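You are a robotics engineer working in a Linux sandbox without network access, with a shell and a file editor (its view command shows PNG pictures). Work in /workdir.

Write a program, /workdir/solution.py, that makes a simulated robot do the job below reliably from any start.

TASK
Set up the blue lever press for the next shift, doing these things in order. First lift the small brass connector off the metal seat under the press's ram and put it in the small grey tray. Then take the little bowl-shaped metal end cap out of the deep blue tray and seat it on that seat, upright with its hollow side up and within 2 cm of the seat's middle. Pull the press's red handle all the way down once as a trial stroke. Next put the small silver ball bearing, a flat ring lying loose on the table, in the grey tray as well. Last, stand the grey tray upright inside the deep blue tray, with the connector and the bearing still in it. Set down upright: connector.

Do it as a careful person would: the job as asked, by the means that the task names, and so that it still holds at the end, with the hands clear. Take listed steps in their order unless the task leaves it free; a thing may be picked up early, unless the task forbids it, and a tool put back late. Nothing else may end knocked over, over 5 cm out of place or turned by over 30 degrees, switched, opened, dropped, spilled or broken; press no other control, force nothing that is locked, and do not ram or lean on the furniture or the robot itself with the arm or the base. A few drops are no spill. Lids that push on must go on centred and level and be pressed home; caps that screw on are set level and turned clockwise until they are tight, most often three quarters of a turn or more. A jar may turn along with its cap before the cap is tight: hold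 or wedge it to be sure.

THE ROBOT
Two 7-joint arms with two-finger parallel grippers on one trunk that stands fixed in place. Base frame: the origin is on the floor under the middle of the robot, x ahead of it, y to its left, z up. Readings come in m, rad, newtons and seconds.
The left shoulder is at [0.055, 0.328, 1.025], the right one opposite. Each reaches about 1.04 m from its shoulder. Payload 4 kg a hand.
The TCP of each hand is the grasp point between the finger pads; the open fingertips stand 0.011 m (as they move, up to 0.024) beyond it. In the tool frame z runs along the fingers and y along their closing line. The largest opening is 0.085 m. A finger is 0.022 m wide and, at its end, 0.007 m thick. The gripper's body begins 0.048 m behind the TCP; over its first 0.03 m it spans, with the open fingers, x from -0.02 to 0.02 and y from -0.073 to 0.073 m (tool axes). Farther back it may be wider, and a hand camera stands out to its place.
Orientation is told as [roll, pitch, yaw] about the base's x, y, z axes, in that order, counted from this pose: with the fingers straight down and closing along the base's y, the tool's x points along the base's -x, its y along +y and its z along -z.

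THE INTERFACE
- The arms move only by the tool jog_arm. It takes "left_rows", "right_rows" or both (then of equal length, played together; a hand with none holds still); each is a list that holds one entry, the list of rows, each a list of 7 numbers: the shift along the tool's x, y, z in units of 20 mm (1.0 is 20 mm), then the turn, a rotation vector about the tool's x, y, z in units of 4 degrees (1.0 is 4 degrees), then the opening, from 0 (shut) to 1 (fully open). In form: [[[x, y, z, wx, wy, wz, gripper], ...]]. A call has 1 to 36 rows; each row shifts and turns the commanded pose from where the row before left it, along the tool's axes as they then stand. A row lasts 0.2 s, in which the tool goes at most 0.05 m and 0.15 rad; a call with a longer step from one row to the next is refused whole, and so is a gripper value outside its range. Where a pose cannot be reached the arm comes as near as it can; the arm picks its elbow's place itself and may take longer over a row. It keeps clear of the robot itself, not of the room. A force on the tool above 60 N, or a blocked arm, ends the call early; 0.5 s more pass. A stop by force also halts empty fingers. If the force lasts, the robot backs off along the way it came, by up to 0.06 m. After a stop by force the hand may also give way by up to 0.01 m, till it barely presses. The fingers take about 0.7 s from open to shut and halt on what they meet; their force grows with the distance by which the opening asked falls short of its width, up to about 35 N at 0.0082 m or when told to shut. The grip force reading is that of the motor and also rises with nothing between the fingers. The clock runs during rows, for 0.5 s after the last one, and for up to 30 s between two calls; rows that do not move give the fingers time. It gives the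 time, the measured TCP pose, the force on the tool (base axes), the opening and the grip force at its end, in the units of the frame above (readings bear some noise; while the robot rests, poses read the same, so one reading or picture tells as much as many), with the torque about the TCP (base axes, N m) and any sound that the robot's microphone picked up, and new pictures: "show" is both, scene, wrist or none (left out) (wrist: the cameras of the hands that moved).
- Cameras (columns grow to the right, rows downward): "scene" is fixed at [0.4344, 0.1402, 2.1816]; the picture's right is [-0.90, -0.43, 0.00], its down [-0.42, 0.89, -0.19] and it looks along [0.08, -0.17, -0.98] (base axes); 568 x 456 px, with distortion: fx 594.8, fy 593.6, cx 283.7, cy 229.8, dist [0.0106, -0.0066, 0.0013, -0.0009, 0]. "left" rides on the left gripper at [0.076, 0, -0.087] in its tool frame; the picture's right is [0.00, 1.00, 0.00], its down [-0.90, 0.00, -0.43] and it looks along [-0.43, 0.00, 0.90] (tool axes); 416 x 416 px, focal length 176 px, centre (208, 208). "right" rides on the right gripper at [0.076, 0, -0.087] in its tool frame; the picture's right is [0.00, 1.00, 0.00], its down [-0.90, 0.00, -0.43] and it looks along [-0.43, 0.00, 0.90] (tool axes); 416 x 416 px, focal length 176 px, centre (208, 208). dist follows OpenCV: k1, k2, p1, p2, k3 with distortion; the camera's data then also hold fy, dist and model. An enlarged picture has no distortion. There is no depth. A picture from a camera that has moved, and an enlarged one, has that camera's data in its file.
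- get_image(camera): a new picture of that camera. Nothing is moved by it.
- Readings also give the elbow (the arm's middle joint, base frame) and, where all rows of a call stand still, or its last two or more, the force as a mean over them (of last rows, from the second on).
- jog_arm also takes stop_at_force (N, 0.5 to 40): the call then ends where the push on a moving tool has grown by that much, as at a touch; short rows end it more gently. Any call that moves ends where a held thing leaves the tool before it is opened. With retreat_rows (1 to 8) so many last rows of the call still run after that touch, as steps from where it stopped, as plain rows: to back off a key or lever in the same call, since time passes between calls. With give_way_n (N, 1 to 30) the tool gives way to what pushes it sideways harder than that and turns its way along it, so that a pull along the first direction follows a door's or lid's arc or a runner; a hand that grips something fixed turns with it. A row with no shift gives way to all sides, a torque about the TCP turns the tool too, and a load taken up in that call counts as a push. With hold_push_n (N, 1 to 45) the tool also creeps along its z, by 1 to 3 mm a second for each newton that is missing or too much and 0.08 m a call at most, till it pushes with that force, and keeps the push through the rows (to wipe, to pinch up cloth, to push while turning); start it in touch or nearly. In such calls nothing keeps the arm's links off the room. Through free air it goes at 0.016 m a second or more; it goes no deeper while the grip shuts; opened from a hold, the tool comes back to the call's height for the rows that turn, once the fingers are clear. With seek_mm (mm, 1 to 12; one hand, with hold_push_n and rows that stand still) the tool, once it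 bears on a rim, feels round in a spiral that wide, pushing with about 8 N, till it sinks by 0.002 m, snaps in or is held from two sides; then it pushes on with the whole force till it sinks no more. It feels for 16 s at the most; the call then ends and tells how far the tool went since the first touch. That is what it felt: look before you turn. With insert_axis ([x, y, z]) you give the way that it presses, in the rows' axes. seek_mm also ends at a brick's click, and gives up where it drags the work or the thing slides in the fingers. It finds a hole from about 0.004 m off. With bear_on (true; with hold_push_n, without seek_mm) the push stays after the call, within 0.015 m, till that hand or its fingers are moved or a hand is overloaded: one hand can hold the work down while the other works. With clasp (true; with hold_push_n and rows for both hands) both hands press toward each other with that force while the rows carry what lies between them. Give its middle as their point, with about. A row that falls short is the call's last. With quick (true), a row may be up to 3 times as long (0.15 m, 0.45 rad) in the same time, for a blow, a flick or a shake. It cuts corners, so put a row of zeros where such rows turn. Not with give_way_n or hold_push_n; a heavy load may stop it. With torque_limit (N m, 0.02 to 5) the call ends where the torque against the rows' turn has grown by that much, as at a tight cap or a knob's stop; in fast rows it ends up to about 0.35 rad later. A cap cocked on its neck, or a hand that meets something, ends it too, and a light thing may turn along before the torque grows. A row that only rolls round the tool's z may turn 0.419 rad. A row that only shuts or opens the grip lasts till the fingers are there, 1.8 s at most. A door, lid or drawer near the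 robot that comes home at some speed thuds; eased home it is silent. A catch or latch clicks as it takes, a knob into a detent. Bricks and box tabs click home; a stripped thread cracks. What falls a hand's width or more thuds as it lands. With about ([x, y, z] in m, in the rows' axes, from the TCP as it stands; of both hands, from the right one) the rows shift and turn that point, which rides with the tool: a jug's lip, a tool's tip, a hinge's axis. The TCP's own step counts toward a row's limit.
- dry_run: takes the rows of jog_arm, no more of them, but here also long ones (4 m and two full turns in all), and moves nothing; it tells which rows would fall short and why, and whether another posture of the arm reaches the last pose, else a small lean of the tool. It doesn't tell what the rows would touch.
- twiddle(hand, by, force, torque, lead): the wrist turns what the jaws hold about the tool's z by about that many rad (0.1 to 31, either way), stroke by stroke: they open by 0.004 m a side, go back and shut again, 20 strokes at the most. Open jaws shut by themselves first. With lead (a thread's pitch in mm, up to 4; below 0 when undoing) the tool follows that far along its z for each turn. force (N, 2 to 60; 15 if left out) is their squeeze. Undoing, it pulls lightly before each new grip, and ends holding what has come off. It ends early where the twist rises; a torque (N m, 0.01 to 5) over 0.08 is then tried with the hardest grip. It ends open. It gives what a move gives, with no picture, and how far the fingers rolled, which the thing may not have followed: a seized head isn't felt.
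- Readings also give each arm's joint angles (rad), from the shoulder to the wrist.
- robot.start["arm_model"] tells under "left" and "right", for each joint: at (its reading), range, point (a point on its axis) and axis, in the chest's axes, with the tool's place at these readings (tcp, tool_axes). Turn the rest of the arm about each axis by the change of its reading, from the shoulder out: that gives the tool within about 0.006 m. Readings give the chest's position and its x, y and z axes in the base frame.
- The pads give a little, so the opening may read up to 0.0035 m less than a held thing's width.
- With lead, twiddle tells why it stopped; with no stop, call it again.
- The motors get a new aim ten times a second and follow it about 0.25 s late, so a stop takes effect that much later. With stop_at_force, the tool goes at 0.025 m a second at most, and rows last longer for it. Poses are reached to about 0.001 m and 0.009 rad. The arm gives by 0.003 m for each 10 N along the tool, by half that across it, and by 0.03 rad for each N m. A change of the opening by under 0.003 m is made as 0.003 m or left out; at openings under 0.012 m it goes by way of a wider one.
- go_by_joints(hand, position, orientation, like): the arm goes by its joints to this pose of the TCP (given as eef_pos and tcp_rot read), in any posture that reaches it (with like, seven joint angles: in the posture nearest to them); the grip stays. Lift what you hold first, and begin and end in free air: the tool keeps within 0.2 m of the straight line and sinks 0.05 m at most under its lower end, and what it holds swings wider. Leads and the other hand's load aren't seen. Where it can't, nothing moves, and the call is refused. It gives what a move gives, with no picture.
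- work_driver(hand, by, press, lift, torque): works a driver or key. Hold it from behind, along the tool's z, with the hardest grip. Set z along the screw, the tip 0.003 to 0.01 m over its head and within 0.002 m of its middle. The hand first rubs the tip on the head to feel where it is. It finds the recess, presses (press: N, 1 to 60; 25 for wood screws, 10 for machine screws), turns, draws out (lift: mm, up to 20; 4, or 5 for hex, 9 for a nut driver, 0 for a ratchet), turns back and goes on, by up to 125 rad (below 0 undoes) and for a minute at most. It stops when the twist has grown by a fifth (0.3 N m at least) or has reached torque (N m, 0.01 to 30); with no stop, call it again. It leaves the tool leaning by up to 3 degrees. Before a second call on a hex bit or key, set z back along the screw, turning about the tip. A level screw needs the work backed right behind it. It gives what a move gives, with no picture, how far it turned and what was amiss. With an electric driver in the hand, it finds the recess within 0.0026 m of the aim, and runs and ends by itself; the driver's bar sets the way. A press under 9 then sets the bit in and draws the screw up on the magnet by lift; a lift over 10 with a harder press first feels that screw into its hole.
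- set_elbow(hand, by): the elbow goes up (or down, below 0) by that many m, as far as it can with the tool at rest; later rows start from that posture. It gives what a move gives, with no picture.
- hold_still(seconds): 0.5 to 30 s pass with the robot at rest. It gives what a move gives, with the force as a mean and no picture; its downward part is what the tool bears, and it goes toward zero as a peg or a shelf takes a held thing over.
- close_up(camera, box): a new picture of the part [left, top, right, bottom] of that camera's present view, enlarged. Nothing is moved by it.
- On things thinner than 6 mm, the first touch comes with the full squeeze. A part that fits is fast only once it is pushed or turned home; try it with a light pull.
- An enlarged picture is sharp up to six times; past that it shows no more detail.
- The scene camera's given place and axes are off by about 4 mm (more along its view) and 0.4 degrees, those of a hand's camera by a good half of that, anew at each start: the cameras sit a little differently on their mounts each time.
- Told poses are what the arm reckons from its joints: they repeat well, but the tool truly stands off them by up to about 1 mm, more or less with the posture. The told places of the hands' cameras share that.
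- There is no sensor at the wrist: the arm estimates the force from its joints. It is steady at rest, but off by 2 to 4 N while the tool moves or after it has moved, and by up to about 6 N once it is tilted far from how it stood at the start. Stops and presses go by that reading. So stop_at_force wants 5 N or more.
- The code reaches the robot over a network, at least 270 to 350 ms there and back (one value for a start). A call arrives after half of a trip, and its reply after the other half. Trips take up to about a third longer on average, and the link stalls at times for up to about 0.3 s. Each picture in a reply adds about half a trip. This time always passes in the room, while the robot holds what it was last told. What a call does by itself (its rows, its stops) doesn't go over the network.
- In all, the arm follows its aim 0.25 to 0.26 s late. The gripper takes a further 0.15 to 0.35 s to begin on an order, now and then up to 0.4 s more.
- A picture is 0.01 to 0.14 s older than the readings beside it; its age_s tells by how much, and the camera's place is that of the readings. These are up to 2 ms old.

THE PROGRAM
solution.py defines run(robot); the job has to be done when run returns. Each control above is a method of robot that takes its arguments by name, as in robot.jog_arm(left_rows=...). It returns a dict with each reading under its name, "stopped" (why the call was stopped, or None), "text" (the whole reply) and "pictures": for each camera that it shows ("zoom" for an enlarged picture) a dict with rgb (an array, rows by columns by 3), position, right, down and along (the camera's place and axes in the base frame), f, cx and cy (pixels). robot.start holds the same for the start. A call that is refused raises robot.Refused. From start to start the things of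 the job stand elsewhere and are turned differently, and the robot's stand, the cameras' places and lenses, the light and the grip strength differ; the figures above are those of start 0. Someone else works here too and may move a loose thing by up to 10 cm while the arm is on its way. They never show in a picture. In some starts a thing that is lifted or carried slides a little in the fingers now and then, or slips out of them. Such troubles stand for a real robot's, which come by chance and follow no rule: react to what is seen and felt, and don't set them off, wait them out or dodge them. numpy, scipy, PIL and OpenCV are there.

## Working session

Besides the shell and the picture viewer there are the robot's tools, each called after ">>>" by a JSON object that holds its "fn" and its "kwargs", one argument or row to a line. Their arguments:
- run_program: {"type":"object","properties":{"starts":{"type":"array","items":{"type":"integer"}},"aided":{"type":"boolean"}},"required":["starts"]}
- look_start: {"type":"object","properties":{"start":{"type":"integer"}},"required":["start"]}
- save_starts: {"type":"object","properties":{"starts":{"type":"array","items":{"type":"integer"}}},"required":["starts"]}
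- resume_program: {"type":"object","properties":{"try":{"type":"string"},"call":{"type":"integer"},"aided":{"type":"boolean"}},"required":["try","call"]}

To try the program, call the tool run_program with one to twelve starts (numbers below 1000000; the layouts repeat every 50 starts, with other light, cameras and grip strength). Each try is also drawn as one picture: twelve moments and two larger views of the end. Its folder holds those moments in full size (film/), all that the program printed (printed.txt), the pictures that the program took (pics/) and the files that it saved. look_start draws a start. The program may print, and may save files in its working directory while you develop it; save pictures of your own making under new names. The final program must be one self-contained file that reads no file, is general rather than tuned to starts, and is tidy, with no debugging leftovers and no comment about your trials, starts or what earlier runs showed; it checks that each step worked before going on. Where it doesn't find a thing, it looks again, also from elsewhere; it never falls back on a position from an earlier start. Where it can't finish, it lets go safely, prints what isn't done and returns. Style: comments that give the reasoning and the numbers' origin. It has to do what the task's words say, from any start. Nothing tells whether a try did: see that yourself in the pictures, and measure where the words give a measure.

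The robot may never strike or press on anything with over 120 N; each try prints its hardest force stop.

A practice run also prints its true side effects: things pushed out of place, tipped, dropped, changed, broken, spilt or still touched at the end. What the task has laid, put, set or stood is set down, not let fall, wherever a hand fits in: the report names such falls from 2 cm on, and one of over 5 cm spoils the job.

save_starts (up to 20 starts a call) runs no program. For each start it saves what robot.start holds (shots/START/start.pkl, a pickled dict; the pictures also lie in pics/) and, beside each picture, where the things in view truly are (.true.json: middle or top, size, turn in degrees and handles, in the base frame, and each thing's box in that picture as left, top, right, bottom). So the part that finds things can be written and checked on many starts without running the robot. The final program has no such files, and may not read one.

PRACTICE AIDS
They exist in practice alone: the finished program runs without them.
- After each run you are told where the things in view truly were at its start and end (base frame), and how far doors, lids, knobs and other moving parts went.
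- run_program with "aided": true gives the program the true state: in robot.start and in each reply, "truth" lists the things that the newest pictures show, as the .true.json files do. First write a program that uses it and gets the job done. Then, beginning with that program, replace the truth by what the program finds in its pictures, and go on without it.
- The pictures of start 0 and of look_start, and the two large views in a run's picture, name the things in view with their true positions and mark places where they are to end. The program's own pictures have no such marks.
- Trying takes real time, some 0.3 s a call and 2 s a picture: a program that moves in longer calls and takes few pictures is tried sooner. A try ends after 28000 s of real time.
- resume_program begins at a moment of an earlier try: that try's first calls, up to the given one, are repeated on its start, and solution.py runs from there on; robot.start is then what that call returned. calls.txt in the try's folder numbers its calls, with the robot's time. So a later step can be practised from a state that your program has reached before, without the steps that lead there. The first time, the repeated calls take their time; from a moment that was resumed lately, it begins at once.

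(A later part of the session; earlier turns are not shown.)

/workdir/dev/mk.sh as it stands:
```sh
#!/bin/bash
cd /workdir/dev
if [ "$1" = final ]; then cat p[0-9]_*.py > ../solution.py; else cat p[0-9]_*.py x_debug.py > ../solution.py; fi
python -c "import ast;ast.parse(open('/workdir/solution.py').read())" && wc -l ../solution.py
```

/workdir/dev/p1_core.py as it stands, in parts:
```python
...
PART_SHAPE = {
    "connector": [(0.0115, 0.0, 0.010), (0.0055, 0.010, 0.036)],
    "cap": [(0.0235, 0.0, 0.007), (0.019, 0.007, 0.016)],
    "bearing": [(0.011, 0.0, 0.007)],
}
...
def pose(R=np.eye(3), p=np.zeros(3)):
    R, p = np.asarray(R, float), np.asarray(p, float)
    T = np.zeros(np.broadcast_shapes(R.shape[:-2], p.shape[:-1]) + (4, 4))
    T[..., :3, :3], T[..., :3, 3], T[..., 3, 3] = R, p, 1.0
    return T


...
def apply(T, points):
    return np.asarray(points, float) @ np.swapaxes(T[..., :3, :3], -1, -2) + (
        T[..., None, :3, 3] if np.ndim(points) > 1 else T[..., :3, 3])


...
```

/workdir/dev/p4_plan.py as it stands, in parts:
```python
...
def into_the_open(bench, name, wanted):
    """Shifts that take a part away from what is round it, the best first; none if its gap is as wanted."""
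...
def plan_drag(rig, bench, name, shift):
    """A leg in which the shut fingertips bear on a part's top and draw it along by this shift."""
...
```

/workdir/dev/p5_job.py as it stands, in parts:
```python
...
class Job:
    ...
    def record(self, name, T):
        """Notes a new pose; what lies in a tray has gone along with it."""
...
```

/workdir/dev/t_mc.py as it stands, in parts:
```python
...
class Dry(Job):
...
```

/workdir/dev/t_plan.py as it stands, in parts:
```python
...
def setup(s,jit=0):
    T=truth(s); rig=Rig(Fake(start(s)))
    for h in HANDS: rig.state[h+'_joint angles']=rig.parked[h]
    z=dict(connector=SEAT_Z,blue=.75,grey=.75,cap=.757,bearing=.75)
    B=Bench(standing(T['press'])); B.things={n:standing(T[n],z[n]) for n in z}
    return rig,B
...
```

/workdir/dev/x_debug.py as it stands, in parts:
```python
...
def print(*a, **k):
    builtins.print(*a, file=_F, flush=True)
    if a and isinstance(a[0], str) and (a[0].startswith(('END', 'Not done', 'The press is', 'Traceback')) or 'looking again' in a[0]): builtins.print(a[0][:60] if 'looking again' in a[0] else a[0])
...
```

```bash
cd /workdir/dev; cat > t_47b.py <<'E'
from t_mc import *
import t_mc
t_mc.rng=np.random.default_rng(0)
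rig,B=setup(47); J=Dry(rig,B)
for n in PART_SHAPE: J.record(n,B.things[n])
J.record('connector',pose(p=[0.693,0.212,0.757])); J.record('cap',pose(p=[0.519,-0.066,0.757]))
print(apply(np.linalg.inv(B.things['blue']),B.things['cap'][:3,3]))
for sh in itertools.islice(into_the_open(B,'cap',0.04),10):
    L=plan_drag(rig,B,'cap',sh); print((sh*1e3).round(),L and (L.hand,np.degrees(np.arccos(-L.carry[0][2,2])).round(),round(L.cost,1)))
E
OMP_NUM_THREADS=1 python t_47b.py; cat ../runs/044_start47/printed.txt; tail -30 ../runs/044_start47/calls.txt | cut -c1-160; cat x_debug.py
```

```text
[0.085 0.051 0.007]
[ -7. -50.   0.] ('right', np.float64(30.0), np.float64(3.5))
[-19. -46.   0.] ('right', np.float64(30.0), np.float64(2.5))
[ -4. -30.   0.] ('right', np.float64(30.0), np.float64(2.1))
[  7. -50.   0.] None
[-30. -40.   0.] ('right', np.float64(40.0), np.float64(1.7))
[-18. -24.   0.] ('right', np.float64(40.0), np.float64(1.0))
[ -1. -10.   0.] ('right', np.float64(45.0), np.float64(0.9))
[ 19. -46.   0.] None
[ 11. -28.   0.] ('right', np.float64(45.0), np.float64(3.1))
the grey is not where it was; looking again
the left hand was stopped: stopped in row 12 (left hand): the held thing left the tool; the commanded pose is now the measured one; looking again
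the left hand was stopped: stopped in row 20 (left hand): the held thing left the tool; the commanded pose is now the measured one; looking again
no way to move the cap was found; looking again
no way to move the cap was found; looking again
no way to move the cap was found; looking again
no way to move the cap was found; looking again
no way to move the cap was found; looking again
no way to move the cap was found; looking again
Not done, or not confirmed: the cap is on the seat; the trial stroke is made; the bearing is in the grey tray; the grey tray stands in the blue one
104 236.4 s jog_arm
105 239.1 s jog_arm
106 240.7 s jog_arm
107 241.0 s close_up
108 244.8 s jog_arm
109 248.3 s go_by_joints
110 250.1 s go_by_joints
111 250.4 s get_image
112 251.1 s close_up
113 253.6 s jog_arm
114 256.3 s jog_arm
115 256.6 s close_up
116 260.2 s jog_arm
117 261.8 s jog_arm
118 263.9 s jog_arm
119 265.5 s jog_arm
120 270.1 s jog_arm
121 271.7 s jog_arm
122 272.0 s close_up
123 276.4 s go_by_joints
124 279.6 s go_by_joints
125 282.6 s go_by_joints
126 282.9 s get_image
127 283.5 s close_up
128 285.4 s close_up
129 291.1 s close_up
130 297.1 s close_up
131 303.2 s close_up
132 308.9 s close_up
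133 315.2 s close_up


# ======================= development hooks (not part of the final file) =======================
import pickle, time, traceback
np.set_printoptions(precision=4, suppress=True, linewidth=200)
import builtins
_F = open('dbg.txt', 'w')
def print(*a, **k):
    builtins.print(*a, file=_F, flush=True)
    if a and isinstance(a[0], str) and (a[0].startswith(('END', 'Not done', 'The press is', 'Traceback')) or 'looking again' in a[0]): builtins.print(a[0][:60] if 'looking again' in a[0] else a[0])
_D = dict(truth={}, n=0, t=0, cam='', t0=time.time())
_NAMES = {'hose connector': 'connector', 'end cap': 'cap', 'ball bearing': 'bearing', 'ball bearing tray': 'grey',
          'end cap tray': 'blue', 'lever press nest': 'seat', 'lever press handle': 'handle'}
class _Spy:
    def __init__(s, r): s.r = r; s.start = r.start; s.Refused = r.Refused; s.note(r.start)
    def note(s, out):
        _D['t'] = out.get('t', _D['t'])
        if out.get('pictures'):
            _D['truth'] = {_NAMES[t['name']]: t for t in out.get('truth') or [] if t['name'] in _NAMES}
    def __getattr__(s, k):
        def f(**kw):
            out = getattr(s.r, k)(**kw); s.note(out); _D['n'] += 1
            if 'camera' in kw: _D['cam'] = kw['camera'] + ('z' if 'box' in kw else '')
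            else:
                h = kw.get('hand') or ('left' if 'left_rows' in kw else 'right')
                extra = [l for l in out['text'].split('\n') if not l.startswith(('t:', 'left_', 'right_', 'chest')) and 'allow a turn' not in l and l.strip()]
                if extra or 'stop_at_force' in kw:
                    print('   #%d t%.0f %s %s' % (_D['n'], _D['t'], k, h), out[h + '_eef_pos'], 'F', out[h + '_contact_force'], 'op', out[h + '_opening'], ' '.join(extra)[:150])
            return out
        return f
_search = search
_LOG = []
def search(view, name, spots, turns, tries=4):
    T, sc, seen = _search(view, name, spots, turns, tries)
    t = _D['truth'].get('seat' if name == 'press' else name); e = ''
    if t and T is not None:
        p = np.array(t.get('centre', t.get('top')))
        e = 'err %5.1f %5.1f' % tuple((T[:2, 3] - p[:2]) * 1e3)
        if name in TRAY_HALF: e += ' yaw %.1f' % np.degrees(wrap(place_of(T)[2] - np.radians(t['yaw']), np.pi))
        if t.get('tilt'): e += ' TILT %s' % t['tilt']
        if not upright(T): e += ' (fallen model)'
        if 'foot_top_z' in t: e += ' dz %.0f' % ((T[2, 3] - t['foot_top_z'][0]) * 1e3)
    if T is not None and (upright(T) or sc * (0.55 if name == 'cap' else 1) > 0.26): print('   #%d t%.0f see %-9s %-6s s%.2f v%.2f' % (_D['n'], _D['t'], name, _D['cam'], sc, seen), None if T is None else T[:3, 3], e)
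    v = copy.copy(view); v.layers = {}; v.rgb = cv2.imencode('.png', np.uint8(view.rgb))[1]; v.open = cv2.imencode('.png', view.open)[1]
    if upright(turns[0]): _LOG.append(dict(n=_D['n'], cam=_D['cam'], name=name, view=v.__dict__, T=T, score=sc, seen=seen, truth=_D['truth'],
                     centre=spots.mean(0) if len(spots) else None, nspots=len(spots)))
    return T, sc, seen
def _wrap(cls, name):
    g = getattr(cls, name)
    def f(self, *a, **k):
        d = ''
        if a and isinstance(a[-1], Leg):
            L = a[-1]; R = L.grip.tool
            d = '%s w%.0f %s lean %.0f%s cost %.1f final %s' % (a[0], L.grip.bite.width * 1e3, L.hand, np.degrees(np.arccos(min(1, -R[2, 2]))), 'u' if R[2, 0] > 1e-3 else 'd', L.cost, L.final)
        elif a: d = str(a[0])
        print('#%d t%.0f [%.0fs] %s %s' % (_D['n'], _D['t'], time.time() - _D['t0'], name, d))
        return g(self, *a, **k)
    setattr(cls, name, f)
for _n in ('slide', 'take', 'put', 'stroke', 'hunt', 'peek', 'withdraw', 'find'): _wrap(Job, _n)
_grip = Rig.grip
def _g(self, hand, width):
    o = _grip(self, hand, width)
    if width == 0: print('   #%d shut: %.4f' % (_D['n'], o), self.force(hand))
    return o
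Rig.grip = _g
_sl = Rig.swing_leg
def _s(self, hand, q):
    q0 = self.joints(hand)
    try: _sl(self, hand, q)
    finally:
        if np.abs(self.joints(hand) - q).max() > 0.35: print('   #%d SWING' % _D['n'], hand, 'from', q0.round(2), 'ask', q.round(2), 'got', self.joints(hand).round(2))
Rig.swing_leg = _s
_einit = Eyes.__init__
def _e(self, rig): _einit(self, rig); print('mount', self.mount)
Eyes.__init__ = _e
_ih = Job.in_hand
def _i(self):
    g = _ih(self); name, hand, grip = self.held; T = self.rig.tool(hand) @ np.linalg.inv(g); t = _D['truth'].get(name)
    print('   in hand: slid', (np.linalg.inv(self.rig.tool(hand) @ np.linalg.inv(grip.tool)) @ T)[:3, 3] * 1e3,
          t and 'err %s tilt %s' % ((T[:3, 3] - [*t['centre'][:2], t['foot_top_z'][0]]) * 1e3, t['tilt']))
    return g
Job.in_hand = _i
import os
_adv = Job.advance
def _a(self):
    st = {k: v for k, v in vars(self).items() if k not in ('rig', 'eyes', 'bench', 'held')}
    st['_bench'] = self.bench and dict(vars(self.bench)); st['_held'] = self.held and (self.held[0], self.held[1], (self.held[2].tool, tuple(self.held[2].bite), self.held[2].cost))
    st['_rig'] = dict(asked=self.rig.asked, aim=self.rig.aim); st['_eyes'] = dict(mount=self.eyes.mount, scene_shift=self.eyes.scene_shift)
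    pickle.dump(st, open('state_%03d.pkl' % _D['n'], 'wb'))
    return _adv(self)
Job.advance = _a
_jinit = Job.__init__
def _j(self, robot):
    if 'arm_model' in robot.start and robot.start['t'] < 1:
        pickle.dump({k: v for k, v in robot.start.items() if k != 'truth'}, open('first.pkl', 'wb'))
        _jinit(self, robot)
        if os.path.exists('/workdir/dev/hook0.py'): exec(open('/workdir/dev/hook0.py').read(), globals(), {'job': self})
        return
    def _far(line):
        calls = open('/workdir/runs/%s/calls.txt' % line[0]).read()
        aim = pickle.load(open('/workdir/runs/%s/state_%03d.pkl' % (line[0], int(line[1])), 'rb'))['_rig']['aim']
        return sum(np.linalg.norm(aim[h][:3, 3] - robot.start[h + '_eef_pos']) for h in HANDS) + 1e-3 * abs(float(line[2]) - robot.start['t'])
    run_dir, n = min((l.split() for l in open('/workdir/dev/resume.txt') if l.strip()), key=_far)[:2]
    print('resumed', run_dir, n)
    now = robot.start; robot.start = pickle.load(open('/workdir/runs/%s/first.pkl' % run_dir, 'rb'))
    pickle.dump(robot.start, open('first.pkl', 'wb'))
    st = pickle.load(open('/workdir/runs/%s/state_%03d.pkl' % (run_dir, int(n)), 'rb')); _D['n'] = int(n)
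    self.rig = Rig(robot); self.eyes = Eyes.__new__(Eyes); self.eyes.rig = self.rig
    self.eyes.first = {c: View(p) for c, p in robot.start['pictures'].items()}; self.eyes.first_tool = {h: self.rig.tool(h) for h in HANDS}
    vars(self.eyes).update(st.pop('_eyes')); vars(self.rig).update(st.pop('_rig'))
    self.rig.state = robot.hold_still(seconds=0.5)
    self.slides = Counter(); self.missing = set(); self.bench = Bench(None); vars(self.bench).update(st.pop('_bench')); h = st.pop('_held')
    self.held = h and (h[0], h[1], Grip(h[2][0], Bite(*h[2][1]), h[2][2])); vars(self).update(st); self.tray_shifted = False
    if os.path.exists('/workdir/dev/hook.py'): exec(open('/workdir/dev/hook.py').read(), globals(), {'job': self})
Job.__init__ = _j
_run = run
def run(robot):
    try: _run(_Spy(robot))
    except Exception: print(traceback.format_exc())
    finally: pickle.dump(_LOG, open('log.pkl', 'wb'))
    print('END #%d t%.0f [%.0fs]' % (_D['n'], _D['t'], time.time() - _D['t0']))
```

```bash
cd /workdir/dev; cat load.py; cat summ.sh; ls hook*.py 2>/dev/null; ./mk.sh
```

```text
import sys,os
sys.path.insert(0,'/workdir/dev')
import glob as _g
for _f in sorted(_g.glob('/workdir/dev/p[0-9]_*.py')): exec(compile(open(_f).read(),_f,'exec'))
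import time,pickle
from truth import start,truth
from grid import show
np.set_printoptions(precision=3,suppress=True,linewidth=220)
def draw(view,name,T,im=None,k=1):
    if im is None: im=cv2.resize(np.uint8(view.rgb*(0.5+0.5*view.open[...,None])),None,fx=k,fy=k,interpolation=cv2.INTER_CUBIC)
    if T is not None:
        for l,f,at,out in edges_of(name,view,T):
            for p in view.pixels(apply(T,at)): cv2.circle(im,tuple(np.int32(np.round((p+0.5)*k-0.5))),1,(255,0,255) if l=='rgb' else (255,255,0),-1)
    return im
#!/bin/bash
for d in /workdir/runs/$1*; do echo "== $(basename $d)"; grep -E "looking again|Traceback|^#.*(take|stroke|slide)|^Not done" $d/dbg.txt | sed -E 's/^#[0-9]+ t[0-9]+ \[[0-9]+s\] //; s/the (left|right) hand was stopped.*left the tool.*/SLIP/; s/; looking again//; s/take //; s/lean //; s/ cost [0-9.]+//; s/ final True//; s/ final False/*/; s/left/L/; s/right/R/' | tr '\n' ';' | cut -c1-${2:-600}; echo; done
2162 ../solution.py
```

>>> {"fn": "run_program", "kwargs": {
  "starts": [47]
}}

```text
start 47: the program ran to its end; ended at 746 s after 347 calls; force stops 0; side effects: none; picture: runs/046_start47/film.png
truly, at the start (base frame, m): hose connector middle [0.856, -0.247, 0.828], turned -45.0 degrees; ball bearing tray inside top [0.692, 0.212, 0.757], turned -150.0 degrees; end cap middle [0.483, -0.178, 0.765], turned 27.0 degrees; lever press nest top [0.856, -0.247, 0.81], turned -135.0 degrees; lever press handle middle [0.811, -0.259, 1.313], turned to -0.0 degrees (shut 0.0, open 80.0); ball bearing middle [0.814, 0.098, 0.753], turned 73.0 degrees; ball bearing tray middle [0.692, 0.212, 0.772], turned -150.0 degrees; end cap tray inside top [0.471, -0.153, 0.757], turned 30.0 degrees; end cap tray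 middle [0.471, -0.153, 0.805], turned 30.0 degrees
truly, at the end (base frame, m): hose connector middle [0.49, -0.143, 0.782], turned -127.0 degrees; ball bearing tray inside top [0.491, -0.143, 0.764], turned -151.0 degrees; end cap middle [0.857, -0.248, 0.818], turned 5.0 degrees; lever press nest top [0.856, -0.247, 0.81], turned -135.0 degrees; lever press handle middle [0.811, -0.259, 1.313], turned to -0.0 degrees (shut 0.0, open 80.0); ball bearing middle [0.532, -0.122, 0.767], turned 107.0 degrees; ball bearing tray middle [0.491, -0.143, 0.779], turned -151.0 degrees; end cap tray inside top [0.471, -0.153, 0.757], turned 30.0 degrees
truly, parts that move: lever press handle turns from 0 (shut) to 80 (open) degrees: -0 at the start, -0 to 76.2 on the way, -0 at the end; lever press ram slides from 0 (shut) to 80 (open) mm: -0 at the start, -0 to 76.2 on the way, 0 at the end
the grey is not where it was; looking again
the right hand was stopped: stopped in row 18 (right hand): 
the right hand was stopped: stopped in row 7 (right hand): t
the right hand was stopped: stopped in row 7 (right hand): t
The press is set up.
END #346 t742 [1888s]
```

```bash
cd /workdir/dev; ./summ.sh 046 2000; grep -v " see " ../runs/046_start47/dbg.txt | cut -c1-200 | head -120
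```

```text
== 046_start47
connector w11 R 45d;the grey is not where it was;SLIP;connector w36 L 103d*;connector w11 L 48d*;connector w11 L 10u;cap w48 L 10u*;cap w48 R 50u;SLIP;cap w48 R 50u;SLIP;cap w48 R 50u;stroke ;bearing w22 L 20u;grey w17 L 0d;

mount {'left': array([ 0.0021,  0.0007, -0.0023]), 'right': array([ 0.001 ,  0.0021, -0.0009])}
#7 t11 [24s] hunt blue
#8 t11 [35s] hunt grey
#9 t11 [65s] peek [ 0.8521 -0.245   0.81  ]
#18 t55 [133s] find cap
#18 t55 [133s] hunt cap
#27 t76 [176s] find bearing
#27 t76 [176s] hunt bearing
#33 t76 [193s] take connector w11 right lean 45d cost 4.3 final True
   #43 t105 jog_arm right [0.847, -0.247, 0.8568] F [1.3, 0.9, 1.4] op 0.0326 
   #44 t107 jog_arm right [0.8473, -0.2472, 0.846] F [1.4, 0.7, -1.0] op 0.0326 
   #45 shut: 0.0118 [0.1 0.8 2. ]
#46 t110 [244s] put connector w11 right lean 45d cost 4.3 final True
the grey is not where it was; looking again
#51 t120 [282s] withdraw 
#51 t120 [286s] put connector w11 right lean 45d cost 6.1 final False
   #52 t133 jog_arm right [0.5553, 0.0932, 0.8848] F [3.2, 1.2, 0.6] op 0.0 heard: thud stopped in row 18 (right hand): the held thing left the tool; the commanded pose is now the measured one
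the right hand was stopped: stopped in row 18 (right hand): the held thing left the tool; the commanded pose is now the measured one; looking again
#52 t133 [311s] withdraw 
#53 t134 [314s] find grey
#54 t134 [316s] find connector
#55 t134 [318s] hunt connector
#60 t142 [338s] take connector w36 left lean 103d cost 5.5 final False
   #71 t170 jog_arm left [0.6078, 0.0995, 0.7841] F [0.0, -0.2, 2.8] op 0.0503 
   #72 t171 jog_arm left [0.6078, 0.0991, 0.7747] F [-0.5, 0.6, 4.2] op 0.0503 
   #73 shut: 0.0366 [ 1.4 -1.6  4.6]
#74 t174 [407s] put connector w36 left lean 103d cost 5.5 final False
   #79 t189 jog_arm left [0.5575, 0.0894, 0.7852] F [1.1, -0.5, 2.3] op 0.0366 
   #80 t191 jog_arm left [0.5577, 0.0896, 0.7793] F [0.7, -1.9, 0.7] op 0.0366 stopped in row 9 (left hand): the force on the tool changed by as much as was asked; the commanded pose now lies on the r
   #81 t193 jog_arm left [0.5576, 0.0896, 0.7793] F [0.8, -2.1, 0.8] op 0.0366 stopped in row 4 (left hand): the force on the tool changed by as much as was asked; the commanded pose now lies on the r
#85 t198 [476s] take connector w11 left lean 48d cost 1.3 final False
   #100 t228 jog_arm left [0.5353, 0.0829, 0.784] F [0.3, -1.8, 2.4] op 0.0226 
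   #101 t229 jog_arm left [0.5351, 0.0826, 0.7746] F [0.0, -1.2, 1.9] op 0.0226 
   #102 shut: 0.0115 [-0.2 -1.   2.2]
#103 t232 [549s] put connector w11 left lean 48d cost 1.3 final False
   #108 t246 jog_arm left [0.5553, 0.1099, 0.7956] F [-1.1, -1.3, 0.2] op 0.0115 
   #109 t248 jog_arm left [0.5551, 0.1098, 0.7878] F [-1.2, -1.5, 1.0] op 0.0115 stopped in row 9 (left hand): the force on the tool changed by as much as was asked; the commanded pose now lies on the
   #110 t250 jog_arm left [0.5556, 0.1102, 0.7878] F [-0.9, -1.9, 0.3] op 0.0115 stopped in row 3 (left hand): the force on the tool changed by as much as was asked; the commanded pose now lies on the
#114 t256 [616s] take connector w11 left lean 10u cost 0.4 final True
   #129 t284 jog_arm left [0.5561, 0.0923, 0.7979] F [1.1, 0.3, 2.6] op 0.0314 
   #130 t286 jog_arm left [0.5561, 0.0921, 0.7872] F [0.7, -0.7, 0.2] op 0.0314 
   #131 shut: 0.0115 [ 0.4 -0.5  2.2]
#132 t289 [688s] put connector w11 left lean 10u cost 0.4 final True
   #137 t300 jog_arm left [0.6905, 0.2113, 0.8052] F [-0.2, -0.8, 0.5] op 0.0115 
   #138 t302 jog_arm left [0.6906, 0.2115, 0.7961] F [-0.5, 0.4, 5.7] op 0.0115 
#142 t309 [745s] take cap w48 left lean 10u cost 5.3 final False
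   #152 t331 jog_arm left [0.4817, -0.1786, 0.7901] F [0.7, -0.3, 0.9] op 0.0581 
   #153 t332 jog_arm left [0.4816, -0.1789, 0.78] F [0.4, -0.9, 0.9] op 0.0581 
   #154 shut: 0.0466 [ 1.1 -1.2  2. ]
#155 t336 [805s] put cap w48 left lean 10u cost 5.3 final False
   #160 t349 jog_arm left [0.5562, 0.0904, 0.7833] F [0.3, 0.0, 1.1] op 0.0462 
   #161 t352 jog_arm left [0.5559, 0.0904, 0.7773] F [1.2, -0.3, 1.0] op 0.0462 stopped in row 8 (left hand): the force on the tool changed by as much as was asked; the commanded pose now lies on the 
   #162 t353 jog_arm left [0.556, 0.0902, 0.7773] F [1.3, -0.3, 1.0] op 0.0462 stopped in row 4 (left hand): the force on the tool changed by as much as was asked; the commanded pose now lies on the r
#166 t359 [875s] take cap w48 right lean 50u cost 2.3 final True
   #182 t397 jog_arm right [0.5498, 0.0895, 0.7814] F [3.2, 0.6, 1.8] op 0.0585 
   #183 t398 jog_arm right [0.5493, 0.09, 0.7717] F [2.3, 2.1, 1.6] op 0.0585 
   #184 shut: 0.0462 [1.1 2.  2.7]
#185 t402 [1000s] put cap w48 right lean 50u cost 2.3 final True
   #186 t404 jog_arm right [0.5479, 0.0875, 0.8616] F [4.9, 0.6, 0.5] op 0.0263 stopped in row 7 (right hand): the held thing left the tool; the commanded pose is now the measured one
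the right hand was stopped: stopped in row 7 (right hand): the held thing left the tool; the commanded pose is now the measured one; looking again
#186 t404 [1007s] withdraw 
#188 t407 [1014s] find cap
#189 t407 [1016s] hunt cap
#197 t420 [1052s] take cap w48 right lean 50u cost 2.3 final True
   #209 t446 jog_arm right [0.5472, 0.1054, 0.7822] F [3.3, -0.8, 1.5] op 0.0581 
   #210 t447 jog_arm right [0.5477, 0.1054, 0.7724] F [2.9, 1.4, 0.3] op 0.0581 
   #211 shut: 0.0462 [4.  1.1 1.8]
#212 t451 [1123s] put cap w48 right lean 50u cost 2.3 final True
   #213 t453 jog_arm right [0.5444, 0.1093, 0.8654] F [2.3, 0.9, -0.1] op 0.0 stopped in row 7 (right hand): the held thing left the tool; the commanded pose is now the measured one
the right hand was stopped: stopped in row 7 (right hand): the held thing left the tool; the commanded pose is now the measured one; looking again
#213 t453 [1130s] withdraw 
#214 t454 [1134s] find cap
#215 t454 [1136s] hunt cap
#223 t467 [1175s] take cap w48 right lean 50u cost 2.3 final True
   #235 t493 jog_arm right [0.545, 0.1095, 0.7822] F [2.5, 0.2, 1.4] op 0.0577 
   #236 t495 jog_arm right [0.5445, 0.1098, 0.7725] F [4.4, 1.2, 2.2] op 0.0577 
   #237 shut: 0.0462 [3.6 1.5 5.4]
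#238 t498 [1263s] put cap w48 right lean 50u cost 2.3 final True
   in hand: slid [-0.8409  1.0417  0.9953] None
   #245 t515 jog_arm right [0.8492, -0.2447, 0.8397] F [0.2, 1.5, -1.3] op 0.0462 
   #246 t517 jog_arm right [0.8493, -0.2446, 0.8386] F [2.4, 1.4, -0.6] op 0.0462 stopped in row 6 (right hand): the force on the tool changed by as much as was asked; the commanded pose now lies on t
   #247 t519 jog_arm right [0.8492, -0.2448, 0.8386] F [-0.1, 0.0, -0.9] op 0.0462 stopped in row 5 (right hand): the force on the tool changed by as much as was asked; the commanded pose now lies on 
#252 t524 [1361s] stroke 
   #270 shut: 0.0278 [-1.7  4.5  3.4]
   #272 t589 jog_arm right [0.66, -0.1213, 1.0992] F [0.8, 3.4, 6.1] op 0.0281 heard: thud stopped in row 26 (right hand): the force on the tool changed by as much as was asked; the commanded pose now
   #274 t594 jog_arm left [0.8419, -0.2363, 0.8452] F [1.3, -1.5, -0.6] op 0.0292 
#282 t624 [1600s] find cap
#282 t624 [1600s] peek [ 0.8554 -0.2505  0.81  ]
#287 t629 [1614s] take bearing w22 left lean 20u cost 4.0 final True
   #299 t654 jog_arm left [0.8131, 0.0972, 0.7868] F [1.1, -1.2, 0.5] op 0.0425 
   #300 t656 jog_arm left [0.8122, 0.0969, 0.7771] F [1.3, -2.2, 1.3] op 0.0425 
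   #301 shut: 0.0218 [ 0.7 -0.5  2.8]
#302 t660 [1667s] put bearing w22 left lean 20u cost 4.0 final True
   #307 t670 jog_arm left [0.73, 0.2324, 0.793] F [-0.3, -1.4, 1.2] op 0.0218 
   #308 t673 jog_arm left [0.7305, 0.2319, 0.7847] F [1.2, -1.1, 1.3] op 0.0218 stopped in row 9 (left hand): the force on the tool changed by as much as was asked; the commanded pose now lies on the 
   #309 t674 jog_arm left [0.7311, 0.2322, 0.7845] F [0.8, -1.2, 5.8] op 0.0218 
#313 t680 [1716s] take grey w17 left lean 0d cost 2.8 final True
   #322 t697 jog_arm left [0.6252, 0.1716, 0.8166] F [1.7, -1.9, -0.5] op 0.0363 
   #323 t699 jog_arm left [0.6254, 0.1715, 0.8068] F [1.1, -1.6, 0.8] op 0.0363 
   #324 shut: 0.0170 [ 0.8 -1.2  1. ]
#325 t702 [1758s] put grey w17 left lean 0d cost 2.8 final True
   in hand: slid [-0.9058  1.1149  1.9973] None
   #332 t721 jog_arm left [0.4247, -0.1821, 0.8211] F [0.3, -2.1, -1.4] op 0.0166 
   #333 t724 jog_arm left [0.4254, -0.1828, 0.814] F [0.5, -2.4, -0.5] op 0.0166 stopped in row 9 (left hand): the force on the tool changed by as much as was asked; the commanded pose now lies on the
   #334 t725 jog_arm left [0.424, -0.1814, 0.8137] F [-0.1, -2.8, -1.1] op 0.0166 stopped in row 4 (left hand): the force on the tool changed by as much as was asked; the commanded pose now lies on th
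#342 t742 [1876s] find grey
#343 t742 [1878s] find connector
#344 t742 [1880s] find cap
#345 t742 [1884s] find bearing
#346 t742 [1888s] withdraw 
The press is set up.
END #346 t742 [1888s]
```

View /workdir/runs/046_start47/film.png

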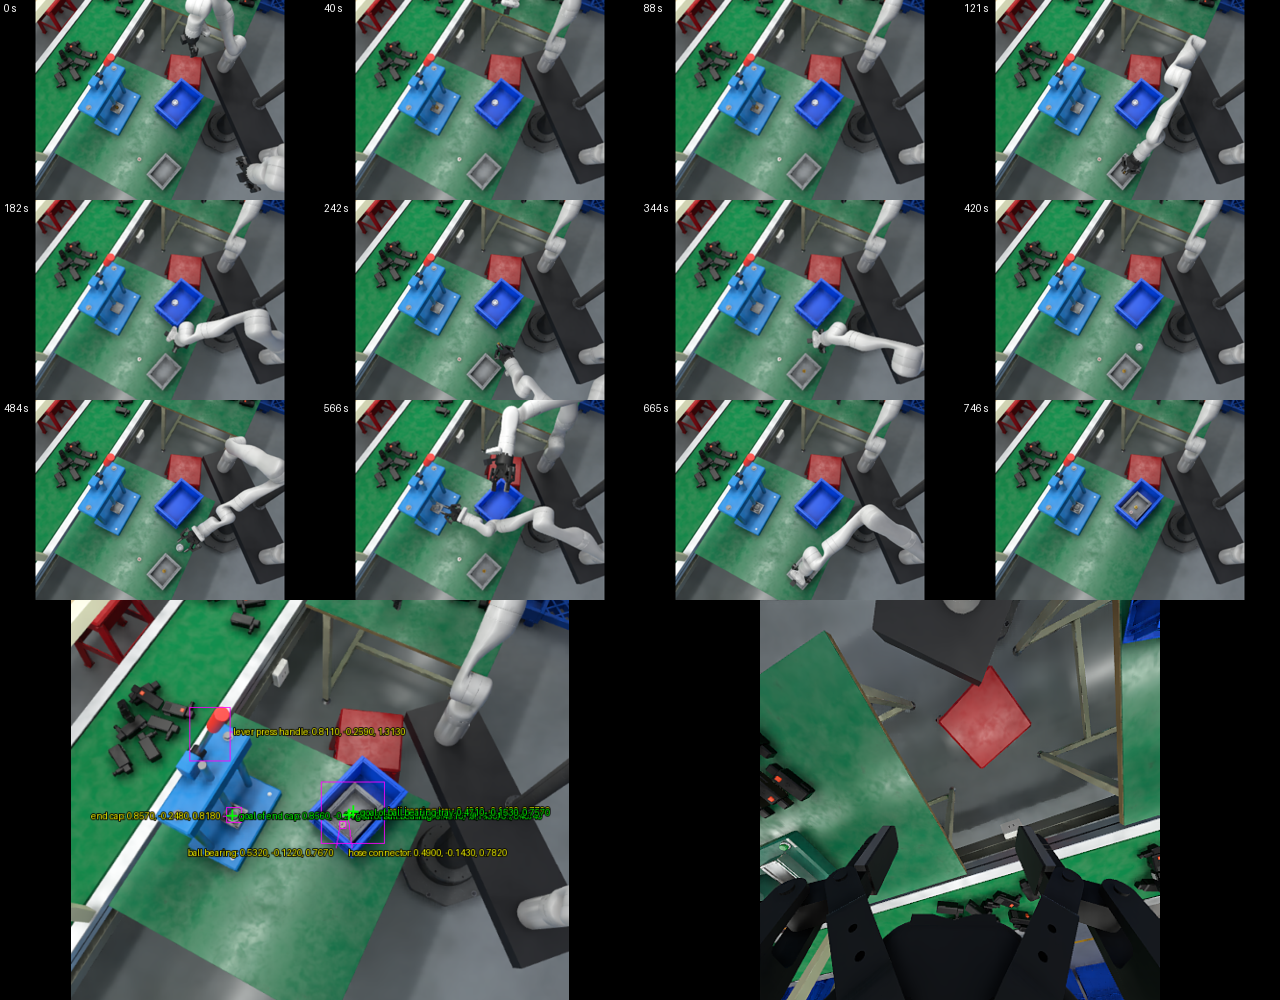

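```bash
cd /workdir/dev; uptime; ps aux --sort=-%cpu | head -5 | cut -c1-200; sed -n '/^#46 /,/^#52 /p' ../runs/046_start47/dbg.txt | cut -c1-200; ls ../runs/046_start47/pics | head -60; time python -c "
import numpy as np,time
t=time.time(); s=0
for i in range(5000000): s+=i
print(time.time()-t)"
```

```text
 05:44:53 up 1 day,  5:39,  0 users,  load average: 0.01, 0.02, 0.11
USER       PID %CPU %MEM    VSZ   RSS TTY      STAT START   TIME COMMAND
root         1  0.2  0.3  66268 14384 ?        S<Ll Dec30   4:29 /process_api --firecracker-init --addr 0.0.0.0:2024 --max-ws-buffer-size 32768 --block-local-connections --log-vsock-port 5002 --contro
root     13147  0.1  0.0      0     0 ?        I    04:47   0:05 [kdamond.0]
root     11514  0.0  0.0      0     0 ?        I    02:25   0:02 [kworker/0:0-virtio_vsock]
#46 t110 [244s] put connector w11 right lean 45d cost 4.3 final True
   #50 t120 see grey      rightz s0.31 v0.76 [0.6934 0.2127 0.75  ] 
   #51 t120 see grey      right  s0.30 v0.84 [0.6932 0.2125 0.75  ] 
the grey is not where it was; looking again
#51 t120 [282s] withdraw 
#51 t120 [286s] put connector w11 right lean 45d cost 6.1 final False
   #52 t133 jog_arm right [0.5553, 0.0932, 0.8848] F [3.2, 1.2, 0.6] op 0.0 heard: thud stopped in row 18 (right hand): the held thing left the tool; the commanded pose is now the measured one
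the right hand was stopped: stopped in row 18 (right hand): the held thing left the tool; the commanded pose is now the measured one; looking again
#52 t133 [311s] withdraw 
000_left.json
000_left.png
000_right.json
000_right.png
000_scene.json
000_scene.png
001_zoom.json
001_zoom.png
002_zoom.json
002_zoom.png
009_scene.json
009_scene.png
010_scene.json
010_scene.png
011_scene.json
011_scene.png
022_zoom.json
022_zoom.png
023_zoom.json
023_zoom.png
033_scene.json
033_scene.png
034_zoom.json
034_zoom.png
035_zoom.json
035_zoom.png
036_scene.json
036_scene.png
037_zoom.json
037_zoom.png
038_zoom.json
038_zoom.png
039_zoom.json
039_zoom.png
040_zoom.json
040_zoom.png
041_zoom.json
041_zoom.png
048_scene.json
048_scene.png
049_zoom.json
049_zoom.png
052_zoom.json
052_zoom.png
062_scene.json
062_scene.png
063_zoom.json
063_zoom.png
064_right.json
064_right.png
068_zoom.json
068_zoom.png
069_zoom.json
069_zoom.png
073_scene.json
073_scene.png
074_zoom.json
074_zoom.png
075_zoom.json
075_zoom.png
0.3523061275482178
real	0m0.491s
user	0m0.563s
sys	0m0.009s
```

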